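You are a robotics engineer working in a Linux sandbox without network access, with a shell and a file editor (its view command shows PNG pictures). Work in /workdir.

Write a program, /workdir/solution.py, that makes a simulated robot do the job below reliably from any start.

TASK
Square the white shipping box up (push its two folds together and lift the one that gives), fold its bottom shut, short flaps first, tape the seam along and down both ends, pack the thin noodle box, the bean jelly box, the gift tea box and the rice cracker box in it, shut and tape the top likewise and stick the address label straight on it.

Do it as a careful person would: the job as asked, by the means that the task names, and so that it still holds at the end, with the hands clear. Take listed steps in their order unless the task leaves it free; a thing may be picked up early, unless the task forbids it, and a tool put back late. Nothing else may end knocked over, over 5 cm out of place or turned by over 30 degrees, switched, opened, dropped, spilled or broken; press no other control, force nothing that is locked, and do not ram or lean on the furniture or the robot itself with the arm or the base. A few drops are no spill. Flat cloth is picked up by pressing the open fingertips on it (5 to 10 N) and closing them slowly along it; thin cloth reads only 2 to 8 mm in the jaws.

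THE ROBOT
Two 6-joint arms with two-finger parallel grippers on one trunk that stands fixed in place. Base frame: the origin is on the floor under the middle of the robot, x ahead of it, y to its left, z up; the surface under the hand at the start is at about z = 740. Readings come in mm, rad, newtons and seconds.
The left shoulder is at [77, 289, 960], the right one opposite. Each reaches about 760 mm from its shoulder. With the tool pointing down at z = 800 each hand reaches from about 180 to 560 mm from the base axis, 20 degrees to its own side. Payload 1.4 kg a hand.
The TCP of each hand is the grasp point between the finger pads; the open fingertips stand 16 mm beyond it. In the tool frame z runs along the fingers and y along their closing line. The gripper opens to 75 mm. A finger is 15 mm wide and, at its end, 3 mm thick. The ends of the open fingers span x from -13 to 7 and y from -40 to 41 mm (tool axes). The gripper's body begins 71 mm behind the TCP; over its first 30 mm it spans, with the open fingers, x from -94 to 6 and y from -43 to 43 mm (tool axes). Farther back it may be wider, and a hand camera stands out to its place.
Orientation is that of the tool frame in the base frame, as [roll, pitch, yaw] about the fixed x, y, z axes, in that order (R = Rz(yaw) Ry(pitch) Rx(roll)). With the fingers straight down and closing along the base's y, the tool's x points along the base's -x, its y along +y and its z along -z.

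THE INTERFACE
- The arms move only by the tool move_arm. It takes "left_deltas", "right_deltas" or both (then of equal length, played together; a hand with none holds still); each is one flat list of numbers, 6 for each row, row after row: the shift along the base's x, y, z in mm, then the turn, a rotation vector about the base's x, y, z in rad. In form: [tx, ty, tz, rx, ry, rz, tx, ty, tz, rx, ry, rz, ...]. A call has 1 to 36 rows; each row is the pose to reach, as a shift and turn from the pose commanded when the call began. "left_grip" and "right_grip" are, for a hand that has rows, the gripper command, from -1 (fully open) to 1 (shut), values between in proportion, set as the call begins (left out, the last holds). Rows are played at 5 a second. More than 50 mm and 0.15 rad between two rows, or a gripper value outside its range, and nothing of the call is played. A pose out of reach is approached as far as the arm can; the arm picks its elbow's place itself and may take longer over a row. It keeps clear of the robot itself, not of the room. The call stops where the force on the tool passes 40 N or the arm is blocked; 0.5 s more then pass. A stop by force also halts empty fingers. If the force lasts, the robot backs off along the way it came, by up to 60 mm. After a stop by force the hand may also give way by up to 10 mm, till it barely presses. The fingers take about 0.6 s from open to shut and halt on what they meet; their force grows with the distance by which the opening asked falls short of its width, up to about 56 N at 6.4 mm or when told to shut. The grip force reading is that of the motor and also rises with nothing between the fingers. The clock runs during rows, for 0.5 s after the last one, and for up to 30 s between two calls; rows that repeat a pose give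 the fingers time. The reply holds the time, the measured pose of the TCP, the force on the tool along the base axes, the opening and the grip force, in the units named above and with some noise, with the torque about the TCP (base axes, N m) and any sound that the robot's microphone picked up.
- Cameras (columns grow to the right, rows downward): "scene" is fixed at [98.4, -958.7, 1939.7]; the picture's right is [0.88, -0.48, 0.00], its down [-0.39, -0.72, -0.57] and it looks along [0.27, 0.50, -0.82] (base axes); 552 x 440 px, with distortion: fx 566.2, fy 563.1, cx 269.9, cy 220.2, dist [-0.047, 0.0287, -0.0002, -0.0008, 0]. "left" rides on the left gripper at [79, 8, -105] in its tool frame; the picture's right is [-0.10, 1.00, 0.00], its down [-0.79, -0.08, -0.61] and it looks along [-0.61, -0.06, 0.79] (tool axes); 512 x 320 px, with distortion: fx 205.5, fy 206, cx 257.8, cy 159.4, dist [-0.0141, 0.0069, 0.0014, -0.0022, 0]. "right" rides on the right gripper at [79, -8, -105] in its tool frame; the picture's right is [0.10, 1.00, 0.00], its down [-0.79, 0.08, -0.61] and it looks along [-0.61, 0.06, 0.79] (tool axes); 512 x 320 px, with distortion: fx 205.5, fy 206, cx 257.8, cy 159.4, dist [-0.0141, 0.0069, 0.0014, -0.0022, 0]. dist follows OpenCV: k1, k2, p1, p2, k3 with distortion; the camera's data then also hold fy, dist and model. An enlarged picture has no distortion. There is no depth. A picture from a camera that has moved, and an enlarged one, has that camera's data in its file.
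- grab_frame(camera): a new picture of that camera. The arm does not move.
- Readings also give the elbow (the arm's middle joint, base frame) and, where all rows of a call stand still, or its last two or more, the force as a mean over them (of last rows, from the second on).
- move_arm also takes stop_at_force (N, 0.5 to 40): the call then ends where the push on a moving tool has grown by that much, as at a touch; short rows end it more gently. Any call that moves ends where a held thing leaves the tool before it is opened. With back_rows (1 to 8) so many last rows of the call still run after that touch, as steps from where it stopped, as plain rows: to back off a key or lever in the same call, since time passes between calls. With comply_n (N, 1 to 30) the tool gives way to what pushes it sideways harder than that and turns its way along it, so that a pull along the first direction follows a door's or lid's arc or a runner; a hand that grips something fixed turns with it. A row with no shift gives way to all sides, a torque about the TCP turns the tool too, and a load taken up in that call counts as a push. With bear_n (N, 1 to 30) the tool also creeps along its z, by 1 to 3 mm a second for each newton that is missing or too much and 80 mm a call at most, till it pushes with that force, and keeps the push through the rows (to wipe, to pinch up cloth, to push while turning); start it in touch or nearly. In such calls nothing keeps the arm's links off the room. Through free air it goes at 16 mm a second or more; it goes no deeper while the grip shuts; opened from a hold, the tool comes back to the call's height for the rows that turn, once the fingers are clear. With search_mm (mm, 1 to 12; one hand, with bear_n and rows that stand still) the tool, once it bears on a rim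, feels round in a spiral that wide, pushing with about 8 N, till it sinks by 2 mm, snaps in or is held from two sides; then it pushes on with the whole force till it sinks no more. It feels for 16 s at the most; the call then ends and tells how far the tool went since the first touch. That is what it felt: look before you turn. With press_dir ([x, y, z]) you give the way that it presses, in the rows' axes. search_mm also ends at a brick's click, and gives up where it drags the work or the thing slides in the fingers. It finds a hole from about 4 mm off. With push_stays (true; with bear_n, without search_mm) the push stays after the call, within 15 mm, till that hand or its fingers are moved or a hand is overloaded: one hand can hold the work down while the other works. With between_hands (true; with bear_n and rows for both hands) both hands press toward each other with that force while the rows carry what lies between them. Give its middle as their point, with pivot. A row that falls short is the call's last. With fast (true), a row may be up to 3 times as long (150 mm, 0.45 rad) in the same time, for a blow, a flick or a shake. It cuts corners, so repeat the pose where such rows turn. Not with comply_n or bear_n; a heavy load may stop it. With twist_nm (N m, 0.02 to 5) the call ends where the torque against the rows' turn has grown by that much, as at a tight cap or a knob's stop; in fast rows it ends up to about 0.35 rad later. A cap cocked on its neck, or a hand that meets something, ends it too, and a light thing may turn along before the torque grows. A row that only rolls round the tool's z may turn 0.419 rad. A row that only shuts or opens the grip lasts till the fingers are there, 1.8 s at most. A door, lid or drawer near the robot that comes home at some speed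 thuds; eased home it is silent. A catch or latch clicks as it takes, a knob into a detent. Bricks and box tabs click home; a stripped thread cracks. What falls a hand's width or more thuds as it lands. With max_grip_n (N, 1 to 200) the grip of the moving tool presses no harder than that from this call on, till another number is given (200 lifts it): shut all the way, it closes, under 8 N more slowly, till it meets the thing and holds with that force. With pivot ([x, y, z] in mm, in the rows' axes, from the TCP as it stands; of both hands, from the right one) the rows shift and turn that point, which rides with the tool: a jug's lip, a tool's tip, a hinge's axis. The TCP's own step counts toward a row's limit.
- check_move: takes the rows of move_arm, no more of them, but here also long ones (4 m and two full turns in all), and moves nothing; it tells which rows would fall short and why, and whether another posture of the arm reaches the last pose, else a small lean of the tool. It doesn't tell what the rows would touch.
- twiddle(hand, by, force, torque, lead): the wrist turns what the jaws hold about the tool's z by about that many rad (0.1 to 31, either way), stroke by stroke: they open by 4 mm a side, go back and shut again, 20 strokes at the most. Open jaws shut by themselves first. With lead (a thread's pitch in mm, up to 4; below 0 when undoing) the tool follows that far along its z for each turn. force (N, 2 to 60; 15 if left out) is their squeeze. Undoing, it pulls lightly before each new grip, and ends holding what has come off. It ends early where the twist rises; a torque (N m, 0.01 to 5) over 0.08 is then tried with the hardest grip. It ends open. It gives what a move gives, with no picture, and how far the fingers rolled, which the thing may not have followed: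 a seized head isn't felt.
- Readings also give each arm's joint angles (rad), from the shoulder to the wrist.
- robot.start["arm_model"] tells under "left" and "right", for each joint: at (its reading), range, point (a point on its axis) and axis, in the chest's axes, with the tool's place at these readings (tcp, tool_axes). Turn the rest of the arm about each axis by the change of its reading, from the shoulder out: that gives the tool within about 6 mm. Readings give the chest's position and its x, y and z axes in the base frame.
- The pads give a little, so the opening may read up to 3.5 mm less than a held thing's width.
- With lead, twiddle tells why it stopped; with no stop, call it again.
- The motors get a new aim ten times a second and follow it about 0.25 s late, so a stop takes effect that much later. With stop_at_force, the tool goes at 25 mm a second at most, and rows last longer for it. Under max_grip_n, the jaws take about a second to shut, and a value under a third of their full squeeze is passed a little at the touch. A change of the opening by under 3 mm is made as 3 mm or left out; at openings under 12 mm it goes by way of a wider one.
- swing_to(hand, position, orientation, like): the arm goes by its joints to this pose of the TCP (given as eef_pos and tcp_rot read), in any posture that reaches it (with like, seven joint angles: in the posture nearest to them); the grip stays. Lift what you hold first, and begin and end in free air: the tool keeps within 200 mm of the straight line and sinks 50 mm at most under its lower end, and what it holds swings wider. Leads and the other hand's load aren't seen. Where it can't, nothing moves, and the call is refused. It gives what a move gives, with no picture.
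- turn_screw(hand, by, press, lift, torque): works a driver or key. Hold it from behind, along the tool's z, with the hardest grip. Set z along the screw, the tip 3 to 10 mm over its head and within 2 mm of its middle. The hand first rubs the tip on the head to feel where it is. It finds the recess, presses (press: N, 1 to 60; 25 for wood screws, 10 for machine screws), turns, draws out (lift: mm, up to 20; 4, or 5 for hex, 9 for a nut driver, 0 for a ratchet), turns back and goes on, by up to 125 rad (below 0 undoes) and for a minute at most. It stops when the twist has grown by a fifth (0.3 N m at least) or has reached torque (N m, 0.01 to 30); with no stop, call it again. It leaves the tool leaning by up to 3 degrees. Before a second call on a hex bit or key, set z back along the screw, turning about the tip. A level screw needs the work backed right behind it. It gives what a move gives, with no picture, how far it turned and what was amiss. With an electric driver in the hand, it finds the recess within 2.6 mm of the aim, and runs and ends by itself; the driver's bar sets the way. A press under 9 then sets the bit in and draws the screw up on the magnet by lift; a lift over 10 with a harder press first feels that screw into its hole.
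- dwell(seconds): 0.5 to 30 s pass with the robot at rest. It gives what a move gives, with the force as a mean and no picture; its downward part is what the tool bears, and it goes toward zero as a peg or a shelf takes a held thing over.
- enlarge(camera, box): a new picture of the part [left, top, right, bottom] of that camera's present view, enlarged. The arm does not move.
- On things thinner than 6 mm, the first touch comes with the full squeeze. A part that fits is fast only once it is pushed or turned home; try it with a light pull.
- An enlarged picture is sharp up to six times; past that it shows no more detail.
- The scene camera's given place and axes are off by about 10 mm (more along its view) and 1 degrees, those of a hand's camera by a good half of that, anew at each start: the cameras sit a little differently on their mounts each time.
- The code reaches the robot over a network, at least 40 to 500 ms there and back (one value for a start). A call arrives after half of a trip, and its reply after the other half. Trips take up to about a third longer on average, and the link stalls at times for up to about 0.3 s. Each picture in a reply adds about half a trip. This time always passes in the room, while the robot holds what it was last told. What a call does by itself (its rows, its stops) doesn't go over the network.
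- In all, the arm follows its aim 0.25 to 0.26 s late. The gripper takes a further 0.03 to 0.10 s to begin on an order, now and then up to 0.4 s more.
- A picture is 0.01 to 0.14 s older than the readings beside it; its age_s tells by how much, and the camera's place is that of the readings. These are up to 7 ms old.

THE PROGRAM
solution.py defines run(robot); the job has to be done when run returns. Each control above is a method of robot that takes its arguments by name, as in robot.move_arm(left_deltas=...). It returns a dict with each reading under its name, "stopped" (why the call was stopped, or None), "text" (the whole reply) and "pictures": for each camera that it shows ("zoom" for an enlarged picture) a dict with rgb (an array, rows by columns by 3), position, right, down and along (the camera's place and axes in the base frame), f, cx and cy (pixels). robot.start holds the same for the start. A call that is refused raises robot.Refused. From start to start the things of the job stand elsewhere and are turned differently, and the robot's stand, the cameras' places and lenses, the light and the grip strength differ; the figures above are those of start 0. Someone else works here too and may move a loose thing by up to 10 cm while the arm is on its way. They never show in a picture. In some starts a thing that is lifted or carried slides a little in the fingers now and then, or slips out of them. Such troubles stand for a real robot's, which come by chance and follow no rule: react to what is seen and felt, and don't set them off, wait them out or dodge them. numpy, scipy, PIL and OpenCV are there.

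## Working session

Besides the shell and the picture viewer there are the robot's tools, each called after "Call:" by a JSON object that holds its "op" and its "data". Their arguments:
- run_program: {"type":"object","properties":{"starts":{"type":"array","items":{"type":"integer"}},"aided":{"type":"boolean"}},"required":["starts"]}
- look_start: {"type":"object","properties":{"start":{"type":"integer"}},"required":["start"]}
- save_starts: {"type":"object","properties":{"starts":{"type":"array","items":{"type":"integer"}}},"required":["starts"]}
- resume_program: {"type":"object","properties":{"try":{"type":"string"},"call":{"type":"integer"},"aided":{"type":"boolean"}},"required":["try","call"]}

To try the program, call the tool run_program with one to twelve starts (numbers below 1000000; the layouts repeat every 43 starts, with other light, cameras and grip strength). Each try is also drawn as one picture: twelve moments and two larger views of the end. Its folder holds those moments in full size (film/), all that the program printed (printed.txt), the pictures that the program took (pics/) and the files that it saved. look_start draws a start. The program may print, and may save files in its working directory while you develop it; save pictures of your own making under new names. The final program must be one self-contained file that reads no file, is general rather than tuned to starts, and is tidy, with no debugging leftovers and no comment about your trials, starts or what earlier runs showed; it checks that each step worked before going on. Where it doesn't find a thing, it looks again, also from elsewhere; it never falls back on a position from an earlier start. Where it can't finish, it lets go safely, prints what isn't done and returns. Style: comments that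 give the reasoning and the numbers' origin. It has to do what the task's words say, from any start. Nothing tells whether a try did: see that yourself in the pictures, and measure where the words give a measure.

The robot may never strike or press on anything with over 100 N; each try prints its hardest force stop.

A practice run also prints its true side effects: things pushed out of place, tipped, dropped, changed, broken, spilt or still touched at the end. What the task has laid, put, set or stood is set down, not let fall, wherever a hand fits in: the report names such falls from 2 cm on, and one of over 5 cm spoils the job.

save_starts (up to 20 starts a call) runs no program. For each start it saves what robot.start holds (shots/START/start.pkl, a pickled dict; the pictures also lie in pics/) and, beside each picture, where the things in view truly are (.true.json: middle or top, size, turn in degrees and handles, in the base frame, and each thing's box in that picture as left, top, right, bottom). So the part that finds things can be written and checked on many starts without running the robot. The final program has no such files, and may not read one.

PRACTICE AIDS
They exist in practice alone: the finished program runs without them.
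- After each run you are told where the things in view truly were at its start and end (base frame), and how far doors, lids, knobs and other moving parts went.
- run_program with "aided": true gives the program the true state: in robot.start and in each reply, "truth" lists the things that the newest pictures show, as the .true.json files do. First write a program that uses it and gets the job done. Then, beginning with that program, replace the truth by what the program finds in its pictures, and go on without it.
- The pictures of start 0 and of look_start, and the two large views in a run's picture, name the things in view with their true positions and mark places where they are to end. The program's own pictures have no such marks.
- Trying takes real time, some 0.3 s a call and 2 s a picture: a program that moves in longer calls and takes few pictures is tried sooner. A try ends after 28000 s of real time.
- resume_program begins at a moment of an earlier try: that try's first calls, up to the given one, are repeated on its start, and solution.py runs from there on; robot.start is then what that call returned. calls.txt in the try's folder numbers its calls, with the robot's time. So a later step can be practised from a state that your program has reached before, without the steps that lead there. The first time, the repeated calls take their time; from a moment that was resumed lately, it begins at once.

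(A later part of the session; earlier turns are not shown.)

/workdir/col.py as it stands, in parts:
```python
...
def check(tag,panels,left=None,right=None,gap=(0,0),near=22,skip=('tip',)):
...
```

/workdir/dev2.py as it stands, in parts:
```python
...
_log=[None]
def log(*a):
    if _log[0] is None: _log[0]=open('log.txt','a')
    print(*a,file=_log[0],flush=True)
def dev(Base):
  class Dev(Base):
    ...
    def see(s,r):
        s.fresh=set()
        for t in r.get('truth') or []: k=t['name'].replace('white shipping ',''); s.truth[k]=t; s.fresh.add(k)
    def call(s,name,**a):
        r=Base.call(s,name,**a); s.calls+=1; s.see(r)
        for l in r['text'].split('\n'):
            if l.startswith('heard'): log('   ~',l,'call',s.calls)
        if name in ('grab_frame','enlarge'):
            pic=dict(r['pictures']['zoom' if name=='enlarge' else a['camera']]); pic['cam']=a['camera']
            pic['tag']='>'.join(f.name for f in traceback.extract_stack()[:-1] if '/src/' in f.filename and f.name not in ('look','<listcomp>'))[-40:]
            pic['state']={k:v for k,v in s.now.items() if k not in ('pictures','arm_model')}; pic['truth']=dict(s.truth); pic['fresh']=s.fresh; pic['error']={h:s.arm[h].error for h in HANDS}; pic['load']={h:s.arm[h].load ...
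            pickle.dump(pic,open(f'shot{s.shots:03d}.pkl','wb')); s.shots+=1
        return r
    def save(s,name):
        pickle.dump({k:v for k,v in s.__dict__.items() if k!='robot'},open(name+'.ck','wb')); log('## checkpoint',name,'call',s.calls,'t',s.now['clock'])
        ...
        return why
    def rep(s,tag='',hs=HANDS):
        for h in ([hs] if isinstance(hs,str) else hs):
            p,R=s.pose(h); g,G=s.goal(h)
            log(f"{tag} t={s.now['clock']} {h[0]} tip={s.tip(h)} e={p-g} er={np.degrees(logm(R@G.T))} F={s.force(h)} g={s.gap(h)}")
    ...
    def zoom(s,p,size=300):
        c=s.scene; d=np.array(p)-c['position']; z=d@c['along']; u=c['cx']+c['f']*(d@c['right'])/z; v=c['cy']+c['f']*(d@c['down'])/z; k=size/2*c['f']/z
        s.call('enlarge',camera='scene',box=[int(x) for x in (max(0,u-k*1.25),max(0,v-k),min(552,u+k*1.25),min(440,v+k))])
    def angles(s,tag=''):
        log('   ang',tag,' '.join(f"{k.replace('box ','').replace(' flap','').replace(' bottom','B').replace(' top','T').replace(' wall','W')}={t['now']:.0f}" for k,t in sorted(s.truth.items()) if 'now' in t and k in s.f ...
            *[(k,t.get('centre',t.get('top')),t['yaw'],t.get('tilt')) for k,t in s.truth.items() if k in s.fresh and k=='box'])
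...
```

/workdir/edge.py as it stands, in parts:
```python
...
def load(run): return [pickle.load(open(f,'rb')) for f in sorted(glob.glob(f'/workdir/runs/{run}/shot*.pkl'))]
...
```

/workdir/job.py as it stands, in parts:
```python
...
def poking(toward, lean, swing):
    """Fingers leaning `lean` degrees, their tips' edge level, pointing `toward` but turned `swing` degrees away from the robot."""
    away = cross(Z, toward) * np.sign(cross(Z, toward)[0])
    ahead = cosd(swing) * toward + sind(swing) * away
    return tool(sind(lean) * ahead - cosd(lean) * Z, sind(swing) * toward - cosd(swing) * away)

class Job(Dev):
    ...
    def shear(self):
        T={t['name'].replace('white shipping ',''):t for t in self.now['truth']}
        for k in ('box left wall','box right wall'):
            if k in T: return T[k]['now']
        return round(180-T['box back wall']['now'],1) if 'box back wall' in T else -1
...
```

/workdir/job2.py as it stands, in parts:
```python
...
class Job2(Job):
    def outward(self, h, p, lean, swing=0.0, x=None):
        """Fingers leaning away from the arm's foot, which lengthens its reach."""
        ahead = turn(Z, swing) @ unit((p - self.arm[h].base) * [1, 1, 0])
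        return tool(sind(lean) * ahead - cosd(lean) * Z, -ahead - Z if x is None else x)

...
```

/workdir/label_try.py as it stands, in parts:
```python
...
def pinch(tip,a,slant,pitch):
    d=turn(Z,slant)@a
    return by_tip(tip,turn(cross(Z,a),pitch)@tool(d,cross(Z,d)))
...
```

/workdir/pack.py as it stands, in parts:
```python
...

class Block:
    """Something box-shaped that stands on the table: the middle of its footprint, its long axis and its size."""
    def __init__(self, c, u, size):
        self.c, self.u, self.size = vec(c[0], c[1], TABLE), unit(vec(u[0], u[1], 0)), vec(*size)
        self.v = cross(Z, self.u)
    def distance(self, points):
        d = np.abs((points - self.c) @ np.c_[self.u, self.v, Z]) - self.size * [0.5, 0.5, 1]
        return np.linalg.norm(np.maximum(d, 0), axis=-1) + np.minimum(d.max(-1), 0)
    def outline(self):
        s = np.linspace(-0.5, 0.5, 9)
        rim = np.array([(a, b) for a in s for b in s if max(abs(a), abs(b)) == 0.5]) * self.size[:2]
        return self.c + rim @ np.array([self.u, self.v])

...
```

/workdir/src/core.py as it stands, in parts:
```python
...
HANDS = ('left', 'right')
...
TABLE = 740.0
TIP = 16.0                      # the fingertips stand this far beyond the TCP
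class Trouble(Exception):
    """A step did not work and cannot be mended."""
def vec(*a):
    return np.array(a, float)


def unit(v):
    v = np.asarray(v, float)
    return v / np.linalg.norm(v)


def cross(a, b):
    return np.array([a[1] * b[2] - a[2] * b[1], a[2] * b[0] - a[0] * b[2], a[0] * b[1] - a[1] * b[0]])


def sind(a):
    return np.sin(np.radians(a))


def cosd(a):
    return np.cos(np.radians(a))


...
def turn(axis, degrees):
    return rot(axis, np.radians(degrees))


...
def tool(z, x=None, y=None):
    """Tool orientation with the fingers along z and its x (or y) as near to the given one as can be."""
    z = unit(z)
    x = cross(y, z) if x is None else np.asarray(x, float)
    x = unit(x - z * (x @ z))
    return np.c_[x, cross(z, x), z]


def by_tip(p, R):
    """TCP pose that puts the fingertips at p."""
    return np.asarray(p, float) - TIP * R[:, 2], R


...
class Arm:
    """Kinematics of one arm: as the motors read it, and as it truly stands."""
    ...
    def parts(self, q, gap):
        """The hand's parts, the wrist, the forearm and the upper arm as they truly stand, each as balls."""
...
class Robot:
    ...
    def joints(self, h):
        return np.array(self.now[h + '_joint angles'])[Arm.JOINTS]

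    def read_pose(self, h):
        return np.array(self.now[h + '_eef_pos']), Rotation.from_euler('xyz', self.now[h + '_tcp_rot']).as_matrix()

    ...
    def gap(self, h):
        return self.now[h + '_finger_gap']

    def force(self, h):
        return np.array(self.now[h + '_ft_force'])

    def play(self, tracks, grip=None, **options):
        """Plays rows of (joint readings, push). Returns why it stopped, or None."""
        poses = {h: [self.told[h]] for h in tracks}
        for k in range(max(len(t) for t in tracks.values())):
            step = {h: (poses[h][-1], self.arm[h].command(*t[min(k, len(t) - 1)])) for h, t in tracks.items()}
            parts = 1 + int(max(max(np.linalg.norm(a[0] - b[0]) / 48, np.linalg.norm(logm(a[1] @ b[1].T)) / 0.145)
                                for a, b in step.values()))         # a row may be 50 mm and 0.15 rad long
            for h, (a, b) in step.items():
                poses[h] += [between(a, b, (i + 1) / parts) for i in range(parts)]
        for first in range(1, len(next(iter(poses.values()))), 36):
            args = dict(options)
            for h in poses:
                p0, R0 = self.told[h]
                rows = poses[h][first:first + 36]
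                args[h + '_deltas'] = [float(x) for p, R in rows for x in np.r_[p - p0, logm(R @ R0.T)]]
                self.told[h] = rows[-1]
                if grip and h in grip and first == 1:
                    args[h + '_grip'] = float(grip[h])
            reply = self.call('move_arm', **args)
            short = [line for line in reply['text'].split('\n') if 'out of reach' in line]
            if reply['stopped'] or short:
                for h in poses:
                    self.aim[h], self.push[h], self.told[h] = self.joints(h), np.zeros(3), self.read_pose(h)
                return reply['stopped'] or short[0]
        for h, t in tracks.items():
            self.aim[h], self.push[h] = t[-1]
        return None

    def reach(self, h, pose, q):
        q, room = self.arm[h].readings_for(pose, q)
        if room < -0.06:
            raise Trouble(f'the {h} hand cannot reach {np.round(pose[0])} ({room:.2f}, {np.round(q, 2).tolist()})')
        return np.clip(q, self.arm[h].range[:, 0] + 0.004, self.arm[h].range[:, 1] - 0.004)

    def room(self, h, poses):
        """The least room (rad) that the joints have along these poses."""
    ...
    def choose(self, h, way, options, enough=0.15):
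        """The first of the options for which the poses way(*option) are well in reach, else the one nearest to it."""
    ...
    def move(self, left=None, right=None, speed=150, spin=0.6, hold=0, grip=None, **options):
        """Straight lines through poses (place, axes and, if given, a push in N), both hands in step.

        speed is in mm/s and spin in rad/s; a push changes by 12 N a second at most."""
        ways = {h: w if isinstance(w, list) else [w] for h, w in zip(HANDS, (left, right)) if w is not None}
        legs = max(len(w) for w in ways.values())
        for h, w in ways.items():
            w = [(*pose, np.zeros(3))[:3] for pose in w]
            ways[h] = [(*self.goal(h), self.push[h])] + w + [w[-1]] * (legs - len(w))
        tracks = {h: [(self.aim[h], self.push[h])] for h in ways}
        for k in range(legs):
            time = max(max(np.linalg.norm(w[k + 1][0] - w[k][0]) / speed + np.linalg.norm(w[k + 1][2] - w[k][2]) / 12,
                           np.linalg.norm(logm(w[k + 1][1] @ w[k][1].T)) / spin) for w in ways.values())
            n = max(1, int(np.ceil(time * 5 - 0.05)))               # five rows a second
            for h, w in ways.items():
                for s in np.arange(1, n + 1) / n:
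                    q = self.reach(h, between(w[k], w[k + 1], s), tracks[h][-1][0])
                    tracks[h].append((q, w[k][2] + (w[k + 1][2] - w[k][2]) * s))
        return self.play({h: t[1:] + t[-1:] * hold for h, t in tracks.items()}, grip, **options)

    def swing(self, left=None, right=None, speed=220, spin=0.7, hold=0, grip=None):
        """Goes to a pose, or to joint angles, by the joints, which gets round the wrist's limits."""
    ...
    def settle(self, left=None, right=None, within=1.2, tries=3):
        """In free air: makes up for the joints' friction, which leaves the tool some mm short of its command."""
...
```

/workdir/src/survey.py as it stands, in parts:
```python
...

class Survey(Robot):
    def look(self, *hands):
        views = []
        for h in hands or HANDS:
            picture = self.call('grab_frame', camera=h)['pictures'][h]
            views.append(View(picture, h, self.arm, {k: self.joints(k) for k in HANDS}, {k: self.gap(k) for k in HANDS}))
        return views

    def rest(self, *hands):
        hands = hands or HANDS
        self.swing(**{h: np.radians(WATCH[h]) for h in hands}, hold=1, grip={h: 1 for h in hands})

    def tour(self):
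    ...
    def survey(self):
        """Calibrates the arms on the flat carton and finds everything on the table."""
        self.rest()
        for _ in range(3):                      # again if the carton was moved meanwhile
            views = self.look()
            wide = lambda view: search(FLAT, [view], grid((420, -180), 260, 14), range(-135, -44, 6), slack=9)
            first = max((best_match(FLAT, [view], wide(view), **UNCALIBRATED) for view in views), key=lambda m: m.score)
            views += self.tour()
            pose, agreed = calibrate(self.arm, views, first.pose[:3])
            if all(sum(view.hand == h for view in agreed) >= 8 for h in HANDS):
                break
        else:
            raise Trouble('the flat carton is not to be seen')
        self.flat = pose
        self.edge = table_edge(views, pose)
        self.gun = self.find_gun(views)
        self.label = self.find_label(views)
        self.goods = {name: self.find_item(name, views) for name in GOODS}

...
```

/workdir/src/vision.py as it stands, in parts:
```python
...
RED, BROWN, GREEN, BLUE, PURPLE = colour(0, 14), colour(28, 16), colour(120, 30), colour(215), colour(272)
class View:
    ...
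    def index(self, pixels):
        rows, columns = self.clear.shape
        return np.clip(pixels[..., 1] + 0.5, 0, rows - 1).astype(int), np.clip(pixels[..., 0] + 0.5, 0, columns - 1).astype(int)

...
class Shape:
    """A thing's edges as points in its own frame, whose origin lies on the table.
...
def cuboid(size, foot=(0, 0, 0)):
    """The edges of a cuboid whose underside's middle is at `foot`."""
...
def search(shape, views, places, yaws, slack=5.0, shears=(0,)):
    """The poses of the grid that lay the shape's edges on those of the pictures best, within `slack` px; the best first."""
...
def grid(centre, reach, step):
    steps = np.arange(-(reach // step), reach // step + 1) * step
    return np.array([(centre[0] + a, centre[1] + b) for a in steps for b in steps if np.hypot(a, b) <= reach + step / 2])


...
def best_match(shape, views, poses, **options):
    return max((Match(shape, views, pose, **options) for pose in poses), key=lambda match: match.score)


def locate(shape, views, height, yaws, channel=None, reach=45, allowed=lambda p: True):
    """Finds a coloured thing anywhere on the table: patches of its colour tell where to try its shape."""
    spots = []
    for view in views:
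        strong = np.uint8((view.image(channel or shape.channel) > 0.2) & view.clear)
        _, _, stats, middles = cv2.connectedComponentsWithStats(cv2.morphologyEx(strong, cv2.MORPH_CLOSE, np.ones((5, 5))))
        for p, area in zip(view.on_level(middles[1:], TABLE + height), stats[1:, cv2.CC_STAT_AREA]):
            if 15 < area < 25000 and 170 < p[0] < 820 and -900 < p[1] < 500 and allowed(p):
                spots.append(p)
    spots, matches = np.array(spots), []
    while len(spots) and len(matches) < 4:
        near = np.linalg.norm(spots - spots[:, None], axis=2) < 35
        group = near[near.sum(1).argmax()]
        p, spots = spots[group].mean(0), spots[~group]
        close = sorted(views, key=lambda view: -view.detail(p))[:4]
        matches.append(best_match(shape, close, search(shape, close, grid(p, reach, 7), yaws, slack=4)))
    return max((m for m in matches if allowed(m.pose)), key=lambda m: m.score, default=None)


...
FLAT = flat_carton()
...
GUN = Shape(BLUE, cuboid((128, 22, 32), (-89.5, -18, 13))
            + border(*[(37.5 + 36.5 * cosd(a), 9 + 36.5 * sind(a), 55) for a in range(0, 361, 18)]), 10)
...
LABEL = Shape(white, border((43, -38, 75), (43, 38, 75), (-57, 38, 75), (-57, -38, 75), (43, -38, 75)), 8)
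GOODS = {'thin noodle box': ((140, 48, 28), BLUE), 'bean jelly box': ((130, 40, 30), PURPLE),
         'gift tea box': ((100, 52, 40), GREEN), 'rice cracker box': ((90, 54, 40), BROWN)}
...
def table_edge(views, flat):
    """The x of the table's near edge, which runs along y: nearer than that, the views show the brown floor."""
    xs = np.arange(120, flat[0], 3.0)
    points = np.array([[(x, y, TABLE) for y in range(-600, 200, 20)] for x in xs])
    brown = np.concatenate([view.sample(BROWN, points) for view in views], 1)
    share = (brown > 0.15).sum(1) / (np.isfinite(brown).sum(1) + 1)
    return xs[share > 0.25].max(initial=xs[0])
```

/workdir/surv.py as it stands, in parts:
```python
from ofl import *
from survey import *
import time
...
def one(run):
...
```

```bash
cd /workdir
cat > src/steps1.py <<'E'
from survey import *

LONG, WIDE = 240.0, 170.0           # the carton between its creases; the card adds 3.5 mm all round
SIDE = {'left': -1, 'right': 1}


class Block:
    """Something box-shaped on the table. u is its long axis, v = z x u."""

    def __init__(self, pose, size):
        self.c, self.yaw, self.size = vec(pose[0], pose[1], TABLE), pose[2], vec(*size)
        self.u, self.v = turn(Z, self.yaw).T[:2]

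    def at(self, along, across=0.0, up=0.0):
        """A point measured from the middle of the top."""
        return self.c + along * self.u + across * self.v + (self.size[2] + up) * Z

    def distance(self, points):
        d = np.abs((points - self.c) @ np.c_[self.u, self.v, Z]) - self.size * [0.5, 0.5, 1]
        return np.linalg.norm(np.maximum(d, 0), axis=-1) + np.minimum(d.max(-1), 0)

    def outline(self):
        s = np.linspace(-0.5, 0.5, 11)
        rim = np.array([(a, b) for a in s for b in s if max(abs(a), abs(b)) == 0.5]) * self.size[:2]
        return self.c + rim @ np.array([self.u, self.v])


def part_of(pose, offset, size):
    """The block that lies at `offset` in the frame of a thing with this pose."""
    return Block(np.r_[pose[:2] + turn(Z, pose[2])[:2, :2] @ offset, pose[2]], size)


def flat_block(pose):
    return part_of(pose, (85, 0), (416, 274, 14))


def gun_blocks(pose):
    return [part_of(pose, (-90, -18), (128, 22, 45)), part_of(pose, (38, 9), (100, 100, 58)), part_of(pose, (110, -25), (88, 75, 58))]


def apart(some, others):
    return min(min(a.distance(b.outline()).min(), b.distance(a.outline()).min()) for a in some for b in others)


def poking(toward, lean, swing=0.0):
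    """Fingers leaning `lean` degrees, their tips' edge level, pointing `toward` but turned `swing` degrees away from the robot."""
    away = cross(Z, toward) * np.sign(cross(Z, toward)[0])
    ahead = cosd(swing) * toward + sind(swing) * away
    return tool(sind(lean) * ahead - cosd(lean) * Z, sind(swing) * toward - cosd(swing) * away)


# The outline of the shut fingers: points on their four edges, from the tip up (tool axes).
SHUT_FINGERS = np.array([(x, s * (3 + 0.33 * d), -d) for d in range(0, 50, 2) for s in (-1, 1)
                         for x in (6, -np.interp(d, [0, 24, 38, 52], [7, 22, 33, 50]))])


def against(p, n, R, edge):
    """The pose in which the shut fingers, their tip beside p, touch a wall that faces n and ends at the height `edge`."""
    points = SHUT_FINGERS @ R.T
    return by_tip(p - (points[points[:, 2] <= edge - p[2]] @ n).min() * n, R)


def raised(pose, by):
    return pose[0] + by * Z, pose[1]


class GunHold:
    """A grip on the gun's handle, `along` mm from the gun's middle, the fingers leaning toward the roll."""
    WEIGHT, CENTRE, ROLLER = 4.7, vec(22, -3, 29), vec(141.5, -50.5, 29)

    def __init__(self, along, lean, camera):
        self.grip = vec(along, -18, 29)
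        self.axes = tool(sind(lean) * X - cosd(lean) * Z, camera * X)          # the tool's axes in the gun's

    def in_tool(self, point):
        return (point - self.grip) @ self.axes

    def lying(self, gun, up=0.0, tilt=0.0):
        """The hand's pose at a gun that lies on the table."""
        G = turn(Z, gun[2])
        return vec(gun[0], gun[1], TABLE + up) + G @ self.grip, G @ turn(X, tilt) @ self.axes

    def rolling(self, roller, backward, lean, push=0 * Z):
        """The hand's pose with the roller at this point and the gun upright, its top leaning away from `backward`."""
        down = -cosd(lean) * Z - sind(lean) * backward
        side = cross(-Z, backward)
        R = np.c_[down, cross(side, down), side] @ self.axes
        return roller - R @ self.in_tool(self.ROLLER), R, push


# Only with the camera toward the roll do the wrist's limits allow taping; the gun has to be parked to suit that grip.
TAPING = GunHold(-53, 18, 1)


class Opening(Survey):
    def obstacles(self):
        feeder = part_of(self.label, (14, 0), (143, 120, 76))           # with the label's overhang
        return [feeder] + list(self.goods.values())

    def outward(self, h, p, lean, x=None):
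        """Fingers leaning away from the arm's foot, which lengthens its reach."""
        ahead = unit((p - self.arm[h].base) * [1, 1, 0])
        return tool(sind(lean) * ahead - cosd(lean) * Z, -ahead - Z if x is None else x)

    def spare(self, h, pose, blocks, gap=0.0):
        """How far the arm, with its hand at this pose, stays from the blocks."""
        balls = np.vstack(self.arm[h].parts(self.arm[h].posture(pose)[0], gap)[:7])
        return min((block.distance(balls[:, :3]) - balls[:, 3]).min() for block in blocks)

    def above(self, h, pose, height):
        """A pose at this height over the table, drawn in toward the arm's foot as far as its reach demands."""
        inward = unit((self.arm[h].base - pose[0]) * [1, 1, 0])
        for back in range(0, 200, 15):
            high = (pose[0] * [1, 1, 0] + (TABLE + height) * Z + back * inward, pose[1])
            if self.room(h, [high]) > 0.1:
                break
        return high

    # ------------------------------------------------------------ making room

    def choose_station(self):
        """Where the carton is worked on: near the table's edge, and clear of the things on the left."""
        x = float(np.clip(self.edge + 135, 375, 450))
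        rims = [block.outline() + [0, -block.size[2] / 2, 0] for block in self.obstacles()]     # tall things need more room
        y = min([-220] + [p[1] - 178 for p in np.vstack(rims) if abs(p[0] - x) < 165])
        self.station = vec(x, max(y, -300), -90)

    def choose_parking(self):
        """A pose for the gun, right of the carton, in which the taping grip can take it."""
        keep_off = [flat_block(self.flat), part_of(self.station, (110, 0), (466, 274, 14))]
        spots = []
        for out in (475, 450, 425):
            for bearing in range(-70, -39, 3):
                for yaw in bearing + vec(76, 84, 92):
                    grip = self.arm['right'].base + turn(Z, bearing) @ (out * X)
                    gun = np.r_[(grip - turn(Z, yaw) @ TAPING.grip)[:2], yaw]
                    if gun[0] + 22 > self.edge + 35:                    # its weight well on the table
                        spots.append((min(apart(gun_blocks(gun), keep_off), 45) - abs(bearing + 55) / 3 - (yaw - bearing) / 5, gun))
        for _, gun in sorted(spots, key=lambda spot: -spot[0]):
            if self.room('right', [TAPING.lying(gun, up) for up in (0, 150)]) > 0.12:
                return gun
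        raise Trouble('there is no place to park the tape gun')

    def take_gun(self, hold, tilt=0.0):
        """Grips the gun where it lies. Returns False if it is not as expected, so that the caller plans anew."""
        at = lambda up: hold.lying(self.gun, up, tilt)
        self.swing(right=self.above('right', at(0), 150), hold=1, grip={'right': -0.7})
        before, self.gun = self.gun, self.find_gun(self.look('right'), self.gun)
        if np.abs(self.gun - before)[:3].max() > 10:
            return False
        self.move(right=at(45))
        self.settle(right=at(45))
        self.move(right=at(2), speed=50)
        self.grip('right', 1, 6, max_grip_n=200)
        if not 14 < self.gap('right') < 28:                             # the handle is 22 mm thick
            self.grip('right', -0.7)
            self.move(right=at(60))
            return False
        self.arm['right'].load = (hold.WEIGHT, hold.in_tool(hold.CENTRE))
        return True

    def lay_gun(self, hold, gun):
        self.move(right=hold.lying(gun, 22))
        self.settle(right=hold.lying(gun, 22), within=3, tries=1)
        self.move(right=hold.lying(gun, 2), speed=40)
        self.arm['right'].load, self.arm['right'].works_at = (0.0, 0 * Z), TIP * Z
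        self.move(right=hold.lying(gun, 1))
        self.grip('right', -0.7)
        self.move(right=[hold.lying(gun, 45), self.above('right', hold.lying(gun), 150)], hold=1)
        self.gun = gun

    def shift_gun(self, targets):
        """Carries the gun, just off the table, to the first of the targets that is in reach."""
        for _ in range(4):
            way = lambda target, hold, tilt: [hold.lying(self.gun, 0, tilt), hold.lying(self.gun, 45, tilt), hold.lying(target), hold.lying(target, 45)]
            target, hold, tilt = self.choose('right', way, [(target, GunHold(-72, lean, -1), tilt) for tilt in (0, -6, -12, -18)
                                                            for target in targets for lean in (0, 15, 30, 43)], 0.1)
            self.note('shift gun', self.gun, target, hold.axes[:, 2], tilt)  #dev
            if self.take_gun(hold, tilt):
                self.move(right=hold.lying(self.gun, 24, tilt), speed=60)
                self.lay_gun(hold, target)
                self.gun = self.find_gun(self.look('right'), target)
                self.note('gun lies', self.gun, truth=True)  #dev
                if np.linalg.norm(self.gun[:2] - target[:2]) < 15 and abs(self.gun[2] - target[2]) < 6:
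                    return
        raise Trouble('the tape gun does not go where it should')

    def drag(self, shift):
        """Draws the flat carton along with the fingertips on top; they slip by 30 per cent of their way."""
        start = flat_block(self.flat).at(-20)
        end = start + 1.4 * shift + 6 * unit(shift)
        at = lambda p, lean, push=0 * Z: (*by_tip(p, self.outward('right', start, lean)), push)
        lean, = self.choose('right', lambda lean: [at(start + 60 * Z, lean), at(start, lean), at(end, lean)], [(0,), (12,), (24,)])
        push = 2 * unit(shift) - 5 * Z
        self.swing(right=at(start + 90 * Z, lean)[:2], grip={'right': -1})
        self.move(right=[at(start + 10 * Z, lean), at(start - 2 * Z, lean, -5 * Z), at(start - 2 * Z, lean, push), at(end - 2 * Z, lean, push),
                         at(end, lean), at(end + 60 * Z, lean)], speed=70)

    def left_stop(self, flat, how, off=0.0, up=0.0, push=0.0):
        """The left fingertips at the left fold; on the table they press down, so that they do not ride over it."""
        block = flat_block(flat)
        tip = block.c - (208 + off) * block.u + up * Z
        return (*by_tip(tip, poking(block.u, *how)), push * block.u - (up <= 0) * (2 + push / 5) * Z)

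    def left_lean(self, *flats):
        way = lambda *how: [self.left_stop(flat, how, *at) for flat in flats for at in ((10, 60), (-15, 0))]
        return self.choose('left', way, [(30, 0), (32, 25), (32, 45), (38, 25), (38, 45), (46, 25)])

    def slide(self, how):
        """Holds the flat carton lightly between its two folds, and slides it to the station."""
        def right(lean, flat, off=0.0, up=0.0, push=0.0):
            block = flat_block(flat)
            p = block.c + 208 * block.u + 3 * Z
            p, R = against(p, block.u, self.outward('right', p, lean, -block.u), TABLE + 13)
            return p + off * block.u + up * Z, R, -push * block.u

        flats = np.linspace(self.flat, self.station, 5)
        lean, = self.choose('right', lambda a: [right(a, flats[0], 10, 50)] + [right(a, flat) for flat in flats], [(a,) for a in range(0, 45, 8)])
        both = lambda flat, off=0.0, up=0.0, push=0.0: dict(left=self.left_stop(flat, how, off, up + 3, push), right=right(lean, flat, off, up, push))
        self.swing(**{h: self.above(h, pose, 110) for h, pose in both(self.flat, 10).items()}, grip={'left': 1, 'right': 1})
        self.move(**both(self.flat, 9, 15))
        self.move(**both(self.flat, 9, 0), speed=50)
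        self.settle(**both(self.flat, 9, 0), within=1.5, tries=2)
        way = [both(self.flat, -2)] + [both(flat, -2, 0, 3) for flat in flats] + [both(self.station, 10), both(self.station, 15, 80)]
        self.move(**{h: [w[h] for w in way] for h in HANDS}, speed=60)

    def lay_out(self):
        """Brings the flat carton to the station."""
        for _ in range(6):
            self.rest('right')
            self.flat = self.find_flat()
            how = self.left_lean(self.flat, self.station)
            free = self.spare('left', self.left_stop(self.flat, how, 10), self.obstacles())
            miss = np.abs(self.flat - self.station)
            self.note('flat', self.flat, self.station, how, round(free), truth=True)  #dev
            if free > 5 and miss[:2].max() < 15 and miss[2] < 4:
                return
            if free > 5:
                self.slide(how)
                self.rest('left')
            else:
                self.drag((30 - free) * flat_block(self.flat).u)
        raise Trouble('the flat carton does not slide to the working place')

    # ------------------------------------------------------------ squaring

    def right_fold(self, flat, how, angle, off=0.0, push=0.0, up=0.0):
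        """The right fingertips on the right fold when the carton has opened to this angle."""
        block = flat_block(flat)
        steep = np.interp(angle, [2, 70, 90, 110], [1, 35, 60, 75])     # along the diagonal at first, then from above
        out = cosd(steep) * block.u + sind(steep) * Z
        corner = block.c + (38 + WIDE * cosd(angle)) * block.u + (2.5 + WIDE * sind(angle) + up) * Z
        return (*by_tip(corner + off * out, poking(-block.u, *how)), -push * out)

    def crack_open(self, height):
        """Pushes the two folds together and lifts the right one. Returns how the hands stand, or None if it stayed flat.

        height: of the right fingertips over the table. They have to meet the crease itself: 2 mm higher they
        slip over the fold, lower they only push the under layer."""
        flat = self.flat.copy()
        lean = self.left_lean(flat)
        how = self.choose('right', lambda *how: [self.right_fold(flat, how, a, 12) for a in (2, 50, 90, 140)], [(20, 0), (20, 15), (22, 30)], 0.1)
        stop, fold = (lambda *a: self.left_stop(flat, lean, *a)), (lambda *a, **k: self.right_fold(flat, how, *a, **k))
        self.swing(left=stop(10, 90)[:2], right=fold(2, 9, up=90)[:2], grip={'left': 1, 'right': 1})
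        self.move(left=stop(10, 20), right=fold(2, 9, up=12))
        self.move(left=stop(10, -1), right=fold(2, 9, up=-13), speed=40)
        crease = self.tip('right')[2] + height
        up = crease - TABLE - 8.4
        for _ in range(8):
            self.move(right=fold(2, 6, up=up), speed=40)
            miss = crease - self.tip('right')[2]
            if abs(miss) < 0.5:
                break
            up += 0.8 * miss
        self.note('crease', crease, _, miss)  #dev
        self.move(left=stop(-14, -1), speed=20)                         # pushes the carton on to the right fingertips
        flat[:2] += 5 * flat_block(flat).u[:2]
        self.move(left=stop(0, -1, 5), right=fold(2, push=5, up=up))
        self.move(left=stop(0, -1, 11), right=fold(5, push=11), hold=1)
        span = lambda: np.linalg.norm(self.tip('right') - self.tip('left'))
        before = span()
        if before > 390:
            self.move(left=[stop(0, -1, push) for push in (22, 22, 22, 11, 11)],
                      right=[fold(a, push=push) for a, push in ((7, 22), (17, 22), (17, 22), (20, 11), (36, 11))], speed=50, hold=1)
        self.note('span', before, before - span(), truth=True)  #dev
        if 10 < before - span() < 35:                                   # open to 38 degrees, the diagonal is 22 mm shorter
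            return stop, fold
        self.move(left=stop(0, -2, 3), right=fold(20, push=3), speed=60)
        self.move(left=[stop(8, 30), stop(8, 90)], right=[fold(15, 30), fold(15, 30, up=60)], speed=50)
        return None

    def square(self):
        """Opens the flat carton to a tube, and bends it on to its stop: it springs back by about 45 degrees."""
        for height in (8.6, 7.8, 9.3, 8.4, 7.0, 10.0):
            self.lay_out()
            hands = self.crack_open(height)
            if hands:
                break
            self.rest()
        else:
            raise Trouble('the flat carton does not open')
        stop, fold = hands
        self.move(left=stop(0, -2, 5), right=[fold(a, push=6) for a in (45, 58, 70, 82)], speed=70)
        self.move(left=stop(0, -1, 1), right=fold(93, push=9))
        self.move(left=[stop(12, 15), stop(45, 90), stop(160, 170)])
        self.move(right=[fold(a, push=7) for a in (105, 120, 134)], speed=60, hold=10)
        self.note('over', truth=True)  #dev
        self.move(right=[fold(a, push=push) for a, push in ((120, 4), (105, 2), (92, 0))] + [fold(85, 25), fold(85, 70)], speed=60)
        self.rest()
        self.box = self.find_box(TUBE, self.flat)

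    def tumble(self, pinch, high, low, ahead, bias=0.0):
        """Tips the carton a quarter turn away from the robot: pinched off its middle by its ends, it swings by its own weight.

        pinch: across and height of the fingertips; they rise to `high`, go `ahead` of the station and sink to `low`.
        bias: how much higher the right ones take it."""
        box, station = self.box, Block(self.station, (0, 0, 0))

        def at(h, how, p, u, off=0.0, push=0.0):
            inward = -SIDE[h] * u
            return (*by_tip(p - (LONG / 2 + 4 + off) * inward, poking(inward, *how)), push * inward)

        start = {h: box.c + pinch[0] * box.v + (pinch[1] + SIDE[h] * bias / 2) * Z for h in HANDS}
        top = station.at(0, ahead, high)
        end = station.at(0, ahead, low)
        over = lambda p: p * [1, 1, 0] + (TABLE + 200) * Z
        how = {h: self.choose(h, lambda *how: [at(h, how, over(start[h]), box.u, 50), at(h, how, start[h], box.u), at(h, how, top, station.u),
                                               at(h, how, over(end), station.u, 50)],
                              [(a, s) for s in (0, 20, 35) for a in (38, 46, 54)]) for h in HANDS}
        taking = lambda *a, **k: {h: at(h, how[h], start[h], box.u, *a, **k) for h in HANDS}
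        both = lambda p, *a, **k: {h: at(h, how[h], p, station.u, *a, **k) for h in HANDS}
        self.swing(**{h: at(h, how[h], over(start[h]), box.u, 50)[:2] for h in HANDS}, grip={'left': 1, 'right': 1})
        self.note('before tumble', look=True)  #dev
        self.move(**taking(12))
        self.settle(**taking(12))
        self.move(**taking(-6), speed=30)
        self.move(**taking(push=8))
        self.note('pinch', truth=True)  #dev
        self.move(**both(top, push=8), speed=60, hold=6)
        self.note('top', truth=True)  #dev
        self.move(**both(end, push=8), speed=30)
        self.move(**{h: [both(end)[h], both(end, 30)[h]] for h in HANDS}, speed=60)
        self.move(**both(over(end), 50))
        self.rest()
E
python3 - <<'E'
s=open('/workdir/src/survey.py').read()
i=s.index("        self.flat = pose\n")
s=s[:i]+'''        self.take_stock(pose, views)

    def take_stock(self, flat, views):
        self.flat = flat
        self.edge = table_edge(views, flat)
        self.gun = self.find_gun(views)
        self.label = self.find_label(views)
        self.goods = {name: self.find_item(name, views) for name in GOODS}

    def find(self, what, finder, views, good=0.5):
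        """The pose that finder(views) gives; where it is not sure, the hands look from elsewhere."""
        for more in (self.look, self.look_aside, None):
            match = finder(views)
            self.note('   find', what, match and (match.pose[:4], match.hits, match.seen))  #dev
            if match and match.hits >= 20 and match.share >= good:
                return match.pose
            if more:
                self.rest()
                views = more()
        raise Trouble(f'{what} is not to be seen')

    def look_aside(self):
        views = self.look()
        for h in HANDS:
            for posture in ASIDE[h]:
                self.swing(**{h: np.radians(posture)}, hold=2)
                views += self.look(h)
            self.rest(h)
        return views

    def find_flat(self):
        return self.find('the flat carton', lambda views: around(FLAT, views, self.flat, 0.75), self.look(), 0.65)[:3]

    def find_gun(self, views, near=None):
        anywhere = lambda views: locate(GUN, views, 40, range(-60, 91, 8), reach=125, allowed=lambda p: p[1] < -330)
        return self.find('the tape gun', lambda views: (near is not None and nearby(GUN, views, near, 0.55)) or anywhere(views), views)[:3]

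    def find_label(self, views):
        anywhere = lambda views: locate(LABEL, views, 75, range(-60, 61, 8), RED, 70, lambda p: p[0] > 380 and -250 < p[1] < 330)
        return self.find('the label', anywhere, views)[:3]

    def find_item(self, name, views):
        size, channel = GOODS[name]
        shape = Shape(channel, cuboid(size), 8)
        anywhere = lambda views: locate(shape, views, size[2] / 2, range(0, 180, 12), allowed=lambda p: p[0] > self.edge and p[1] > -330)
        return Block(self.find('the ' + name, anywhere, views), size)

    def find_box(self, state, guess):
        size, leans = state
        shape = Shape(white, cuboid(size), 14, sided=False, leans=leans or 1)
        self.note('box', truth=True)  #dev
        pose = self.find('the carton', lambda views: around(shape, views, guess, 0.6, (-12, 0, 12) if leans else (0,)), self.look(), 0.4)
        box = Block(pose, size)
        box.shear = pose[3]
        return box
'''
s=s.replace('''

class Survey''','''
# Further postures from which to look for a thing that the hands at rest do not see.
ASIDE = {'left': [(10, -15, 85, 65, 100, -50), (10, 25, 60, 70, 70, -20)], 'right': [(-25, -10, 75, 65, 80, -85), (-45, 30, 50, 70, 100, 0)]}

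# The carton's states: its outer size, and the axis (1: across, 2: upward) along which it can still shear.
TUBE, STANDING, BOTTOM_UP, LYING = ((247, 274, 177), 2), ((247, 177, 274), 1), ((247, 177, 189.5), 0), ((247, 189.5, 177), 0)
OPEN, SHUT = ((247, 177, 189.5), 0), ((247, 177, 104.5), 0)


class Survey''')
t=open('/workdir/src/steps1.py').read()
i,j=t.index("class Block:"),t.index("def part_of")
s=s.replace("class Survey(Robot):",t[i:j]+"class Survey(Robot):"); t=t[:i]+t[j:]
open('/workdir/src/steps1.py','w').write(t)
open('/workdir/src/survey.py','w').write(s)
s=open('/workdir/src/vision.py').read()
s=s.replace('''def locate(''','''def nearby(shape, views, guess, good, shears=(0,)):
    """The shape within 30 mm and 9 degrees of the guess, if that share of its edges is found there."""
    poses = search(shape, views, grid(guess, 30, 6), guess[2] + np.arange(-9, 10, 3), 4, shears)
    match = best_match(shape, views, poses, spread=(15, 15, 8, max(shears)))
    return match if match.hits >= 20 and match.share >= good else None


def around(shape, views, guess, good, shears=(0,)):
    """The shape near the guess, or else as far from it as a push or a slip may have taken it."""
    wide = lambda: search(shape, views, grid(guess, 170, 10), guess[2] + np.arange(-40, 41, 5), 6)
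    return nearby(shape, views, guess, good, shears) or best_match(shape, views, wide(), spread=(15, 15, 8, max(shears)))


def locate(''')
open('/workdir/src/vision.py','w').write(s)
s=open('/workdir/src/core.py').read()
s=s.replace('''            if reply['stopped'] or short:
                for h in poses:
                    self.aim[h], self.push[h], self.told[h] = self.joints(h), np.zeros(3), self.read_pose(h)
                return reply['stopped'] or short[0]
''','''            if reply['stopped'] or short:
                for h in poses:
                    self.aim[h], self.push[h], self.told[h] = self.joints(h), np.zeros(3), self.read_pose(h)
                raise Trouble(reply['stopped'] or short[0])
''').replace('''            self.aim[h], self.push[h] = t[-1]
        return None
''','''            self.aim[h], self.push[h] = t[-1]
''').replace('''"""Plays rows of (joint readings, push). Returns why it stopped, or None."""''','''"""Plays rows of (joint readings, push)."""''').replace("        return self.play(","        self.play(")
open('/workdir/src/core.py','w').write(s)
s=open('/workdir/dev2.py').read()
s=s.replace("from survey import *","from steps1 import *")
i,j=s.index("    def play(s"),s.index("    def rep(s")
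s=s[:i]+'''    def note(s,*a,truth=False,look=False,zoom=None):
        log(f"[{s.calls} {s.now['clock']:.0f}s]",*[round(x,2) if isinstance(x,float) else x for x in a])
        if look: s.look()
        if truth:
            s.zoom(zoom if zoom is not None else vec(*getattr(s,'station',(400,-250))[:2],820),520); s.angles()
'''+s[j:]
s=s.replace("""        if name in ('grab_frame'""","""        if name=='move_arm':
            with open('moves.txt','a') as f:
                w=[x for x in traceback.extract_stack() if '/src/steps' in x.filename or 'survey' in x.filename][-1:]
                print(s.calls,s.now['clock'],*[f'{x.name}:{x.lineno}' for x in w],*[f"{h[0]} tip={s.tip(h)} d={s.read_pose(h)[0]-s.told[h][0]} F={s.force(h)} g={s.gap(h)}" for h in HANDS if h+'_deltas' in a],r['stopped'] or '',file=f)
        if name in ('grab_frame'""")
s+='''def resumed(Base,robot,run):
    """the state after the tour of an earlier try, from its saved pictures"""
    b=dev(Base)(robot,f'/workdir/runs/{run}/tour.ck'); D=pickle.load(open(f'/workdir/runs/{run}/survey.pkl','rb'))
    for h in HANDS: b.arm[h].error=D['error'][h]
    b.flat,b.edge,b.gun,b.label=D['flat'],D['edge'],D['blue tape gun'][:3],D['address label'][:3]; b.goods={k:Block(D[k],GOODS[k][0]) for k in GOODS}
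    return b
'''
open('/workdir/dev2.py','w').write(s)
E
cat > dry2.py <<'E'
"""dry run with perfectly following arms; finders return what was expected. usage: dry2.py function [runs]"""
import sys,os,traceback; sys.path.insert(0,'/workdir'); os.chdir('/tmp')
from dev2 import *
import dev2
dev2._log[0]=sys.stdout
def make(Base,run,verbose=False):
    b=resumed(Base,None,run); seen={}; b.tight=seen; b.time=0
    C=type(b)
    def play(s,tracks,grip=None,**o):
        s.time+=max(len(t) for t in tracks.values())/5+0.9
        for h,t in tracks.items():
            s.aim[h],s.push[h]=t[-1]; q=np.zeros(7); q[Arm.JOINTS]=t[-1][0]; s.now[h+'_joint angles']=q
            if grip and h in grip: s.now[h+'_finger_gap']=max(s.fake_gap if o else 0,37.5*(1-grip[h]))
            r=s.arm[h].range; Q=np.array([x[0] for x in t]); room=np.minimum(Q-r[:,0],r[:,1]-Q).min(0)
            w=[f'{f.name}:{f.lineno}' for f in traceback.extract_stack() if 'steps' in f.filename or 'survey' in f.filename][-1]
            if room.min()<0.05: seen[w,h[0],'j%d'%(room.argmin()+1)]=round(float(room.min()),2)
            if hasattr(s,'label'):
                for q in Q[::2]:
                    B=np.vstack(s.arm[h].parts(q,s.gap(h))[:7]); O=s.obstacles()+(gun_blocks(s.gun) if 'gun' not in w and not s.arm['right'].load[0] else [])
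                    for k,o_ in enumerate(O):
                        d=(o_.distance(B[:,:3])-B[:,3]).min()
                        if d<3: seen[w,h[0],'hit%d'%k]=min(seen.get((w,h[0],'hit%d'%k),9),round(float(d)))
                    P=np.vstack(s.arm[h].parts(q,s.gap(h))[2:7]); d=(P[:,2]-P[:,3]).min()-TABLE
                    if d<8: seen[w,h[0],'table']=min(seen.get((w,h[0],'table'),9),round(float(d)))
                    d=np.maximum(P[:,0]-P[:,3]-130,P[:,2]-P[:,3]-900).min()
                    if d<5: seen[w,h[0],'platform']=min(seen.get((w,h[0],'platform'),9),round(float(d)))
    C.play=play; C.look=lambda s,*a:[]; C.save=lambda *a:None; b.fake_gap=21
    C.note=lambda s,*a,**k:verbose and print('  ',*a)
    C.find_gun=lambda s,v,near=None:near
    C.find_flat=lambda s:s.flat
    def fb(s,state,guess): x=Block(guess,state[0]); x.shear=0; return x
    C.find_box=fb
    d0,s0=C.drag,C.slide
    def drag(s,sh): d0(s,sh); s.flat=s.flat+[sh[0],sh[1],0]
    def slide(s,how): s0(s,how); s.flat=s.station.copy()
    C.drag,C.slide=drag,slide
    return b
if __name__=='__main__':
    import solution
    for n in sys.argv[1:] or (0,4,7,9,11,14):
        b=make(solution.BASE,f'064_start{n}',len(sys.argv)==2); t=time.time()
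        try: solution.job(b); print(n,'ok',round(b.time),b.station,b.tight,round(time.time()-t))
        except Exception: print(n,traceback.format_exc()[-500:],b.tight)
E
cat > solution.py <<'E'
import sys; sys.path.insert(0,'/workdir')
from dev2 import *
BASE=Opening
def job(b):
    b.choose_station(); b.home=b.gun; b.parking=b.choose_parking(); b.shift_gun([b.parking]); b.save('parked')
    b.square(); b.save('squared')
    b.tumble((-33,35),183,168,-10,8); b.box=b.find_box(STANDING,b.station); b.save('standing')
def run(robot):
    b=dev(BASE)(robot); b.survey(); b.save('survey'); job(b)
E
python3 dry2.py; python3 dry2.py 7
```

```text
0 ok 120 [ 387.  -273.6  -90. ] {('lay_gun:142', 'r', 'platform'): -6, ('lay_gun:144', 'r', 'platform'): -26, ('lay_gun:146', 'r', 'platform'): -27, ('lay_gun:147', 'r', 'platform'): -27, ('lay_gun:148', 'r', 'platform'): -5, ('crack_open:243', 'r', 'j4'): 0.04, ('square:287', 'r', 'j4'): 0.0, ('rest:54', 'r', 'j4'): 0.03} 1
4 /steps1.py", line 243, in crack_open
    self.swing(left=stop(10, 90)[:2], right=fold(2, 9, up=90)[:2], grip={'left': 1, 'right': 1})
    ~~~~~~~~~~^^^^^^^^^^^^^^^^^^^^^^^^^^^^^^^^^^^^^^^^^^^^^^^^^^^^^^^^^^^^^^^^^^^^^^^^^^^^^^^^^^
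  File "/workdir/src/core.py", line 337, in swing
    raise Trouble(f'the {h} hand cannot reach {np.round(pose[0])} ({room:.2f}, {np.round(end, 2).tolist()})')
core.Trouble: the right hand cannot reach [ 423. -583.  853.] (-0.02, [-0.76, 1.29, 0.32, 1.55, 1.22, -0.2])
 {('lay_gun:144', 'r', 'platform'): -7, ('lay_gun:146', 'r', 'platform'): -7, ('lay_gun:147', 'r', 'platform'): -7, ('lay_gun:148', 'r', 'platform'): -7, ('slide:204', 'r', 'hit6'): 3}
7 /steps1.py", line 243, in crack_open
    self.swing(left=stop(10, 90)[:2], right=fold(2, 9, up=90)[:2], grip={'left': 1, 'right': 1})
    ~~~~~~~~~~^^^^^^^^^^^^^^^^^^^^^^^^^^^^^^^^^^^^^^^^^^^^^^^^^^^^^^^^^^^^^^^^^^^^^^^^^^^^^^^^^^
  File "/workdir/src/core.py", line 337, in swing
    raise Trouble(f'the {h} hand cannot reach {np.round(pose[0])} ({room:.2f}, {np.round(end, 2).tolist()})')
core.Trouble: the right hand cannot reach [ 402. -607.  853.] (-0.31, [-0.84, 1.43, 0.05, 1.85, 1.2, -0.31])
 {('lay_gun:142', 'r', 'platform'): -51, ('lay_gun:144', 'r', 'platform'): -51, ('lay_gun:146', 'r', 'platform'): -51, ('lay_gun:147', 'r', 'platform'): -51, ('lay_gun:148', 'r', 'platform'): -51, ('slide:204', 'r', 'hit6'): 0}
9 ok 108 [ 393.  -249.9  -90. ] {('lay_gun:142', 'r', 'platform'): -51, ('lay_gun:144', 'r', 'platform'): -51, ('lay_gun:146', 'r', 'platform'): -51, ('lay_gun:147', 'r', 'platform'): -51, ('lay_gun:148', 'r', 'platform'): -51, ('square:287', 'r', 'j4'): 0.0, ('rest:54', 'r', 'j4'): 0.03} 1
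11 e>
    try: solution.job(b); print(n,'ok',round(b.time),b.station,b.tight,round(time.time()-t))
         ~~~~~~~~~~~~^^^
  File "/workdir/solution.py", line 6, in job
    b.square(); b.save('squared')
    ~~~~~~~~^^
  File "/workdir/src/steps1.py", line 274, in square
    self.lay_out()
    ~~~~~~~~~~~~^^
  File "/workdir/src/steps1.py", line 222, in lay_out
    raise Trouble('the flat carton does not slide to the working place')
core.Trouble: the flat carton does not slide to the working place
 {('lay_gun:142', 'r', 'platform'): -3, ('lay_gun:144', 'r', 'platform'): -3, ('lay_gun:146', 'r', 'platform'): -3, ('lay_gun:147', 'r', 'platform'): -3, ('lay_gun:148', 'r', 'platform'): -3, ('slide:204', 'l', 'hit0'): -1}
14 steps1.py", line 243, in crack_open
    self.swing(left=stop(10, 90)[:2], right=fold(2, 9, up=90)[:2], grip={'left': 1, 'right': 1})
    ~~~~~~~~~~^^^^^^^^^^^^^^^^^^^^^^^^^^^^^^^^^^^^^^^^^^^^^^^^^^^^^^^^^^^^^^^^^^^^^^^^^^^^^^^^^^
  File "/workdir/src/core.py", line 337, in swing
    raise Trouble(f'the {h} hand cannot reach {np.round(pose[0])} ({room:.2f}, {np.round(end, 2).tolist()})')
core.Trouble: the right hand cannot reach [ 432. -572.  853.] (-0.05, [-0.74, 1.29, 0.33, 1.58, 1.21, -0.26])
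 {('lay_gun:142', 'r', 'platform'): -27, ('lay_gun:144', 'r', 'platform'): -27, ('lay_gun:146', 'r', 'platform'): -27, ('lay_gun:147', 'r', 'platform'): -27, ('lay_gun:148', 'r', 'platform'): -27}
   shift gun [ 535.9 -693.8   28.9] [ 295.2 -711.1    9. ] [ 0.5  0.  -0.9] -18
   gun lies [ 295.2 -711.1    9. ]
   flat [ 469.7 -305.9  -67.5] [ 405. -300.  -90.] (30, 0) 15
   flat [ 405. -300.  -90.] [ 405. -300.  -90.] (30, 0) 15
7 /steps1.py", line 243, in crack_open
    self.swing(left=stop(10, 90)[:2], right=fold(2, 9, up=90)[:2], grip={'left': 1, 'right': 1})
    ~~~~~~~~~~^^^^^^^^^^^^^^^^^^^^^^^^^^^^^^^^^^^^^^^^^^^^^^^^^^^^^^^^^^^^^^^^^^^^^^^^^^^^^^^^^^
  File "/workdir/src/core.py", line 337, in swing
    raise Trouble(f'the {h} hand cannot reach {np.round(pose[0])} ({room:.2f}, {np.round(end, 2).tolist()})')
core.Trouble: the right hand cannot reach [ 402. -607.  853.] (-0.31, [-0.84, 1.43, 0.05, 1.85, 1.2, -0.31])
 {('lay_gun:142', 'r', 'platform'): -51, ('lay_gun:144', 'r', 'platform'): -51, ('lay_gun:146', 'r', 'platform'): -51, ('lay_gun:147', 'r', 'platform'): -51, ('lay_gun:148', 'r', 'platform'): -51, ('slide:204', 'r', 'hit6'): 0}
```

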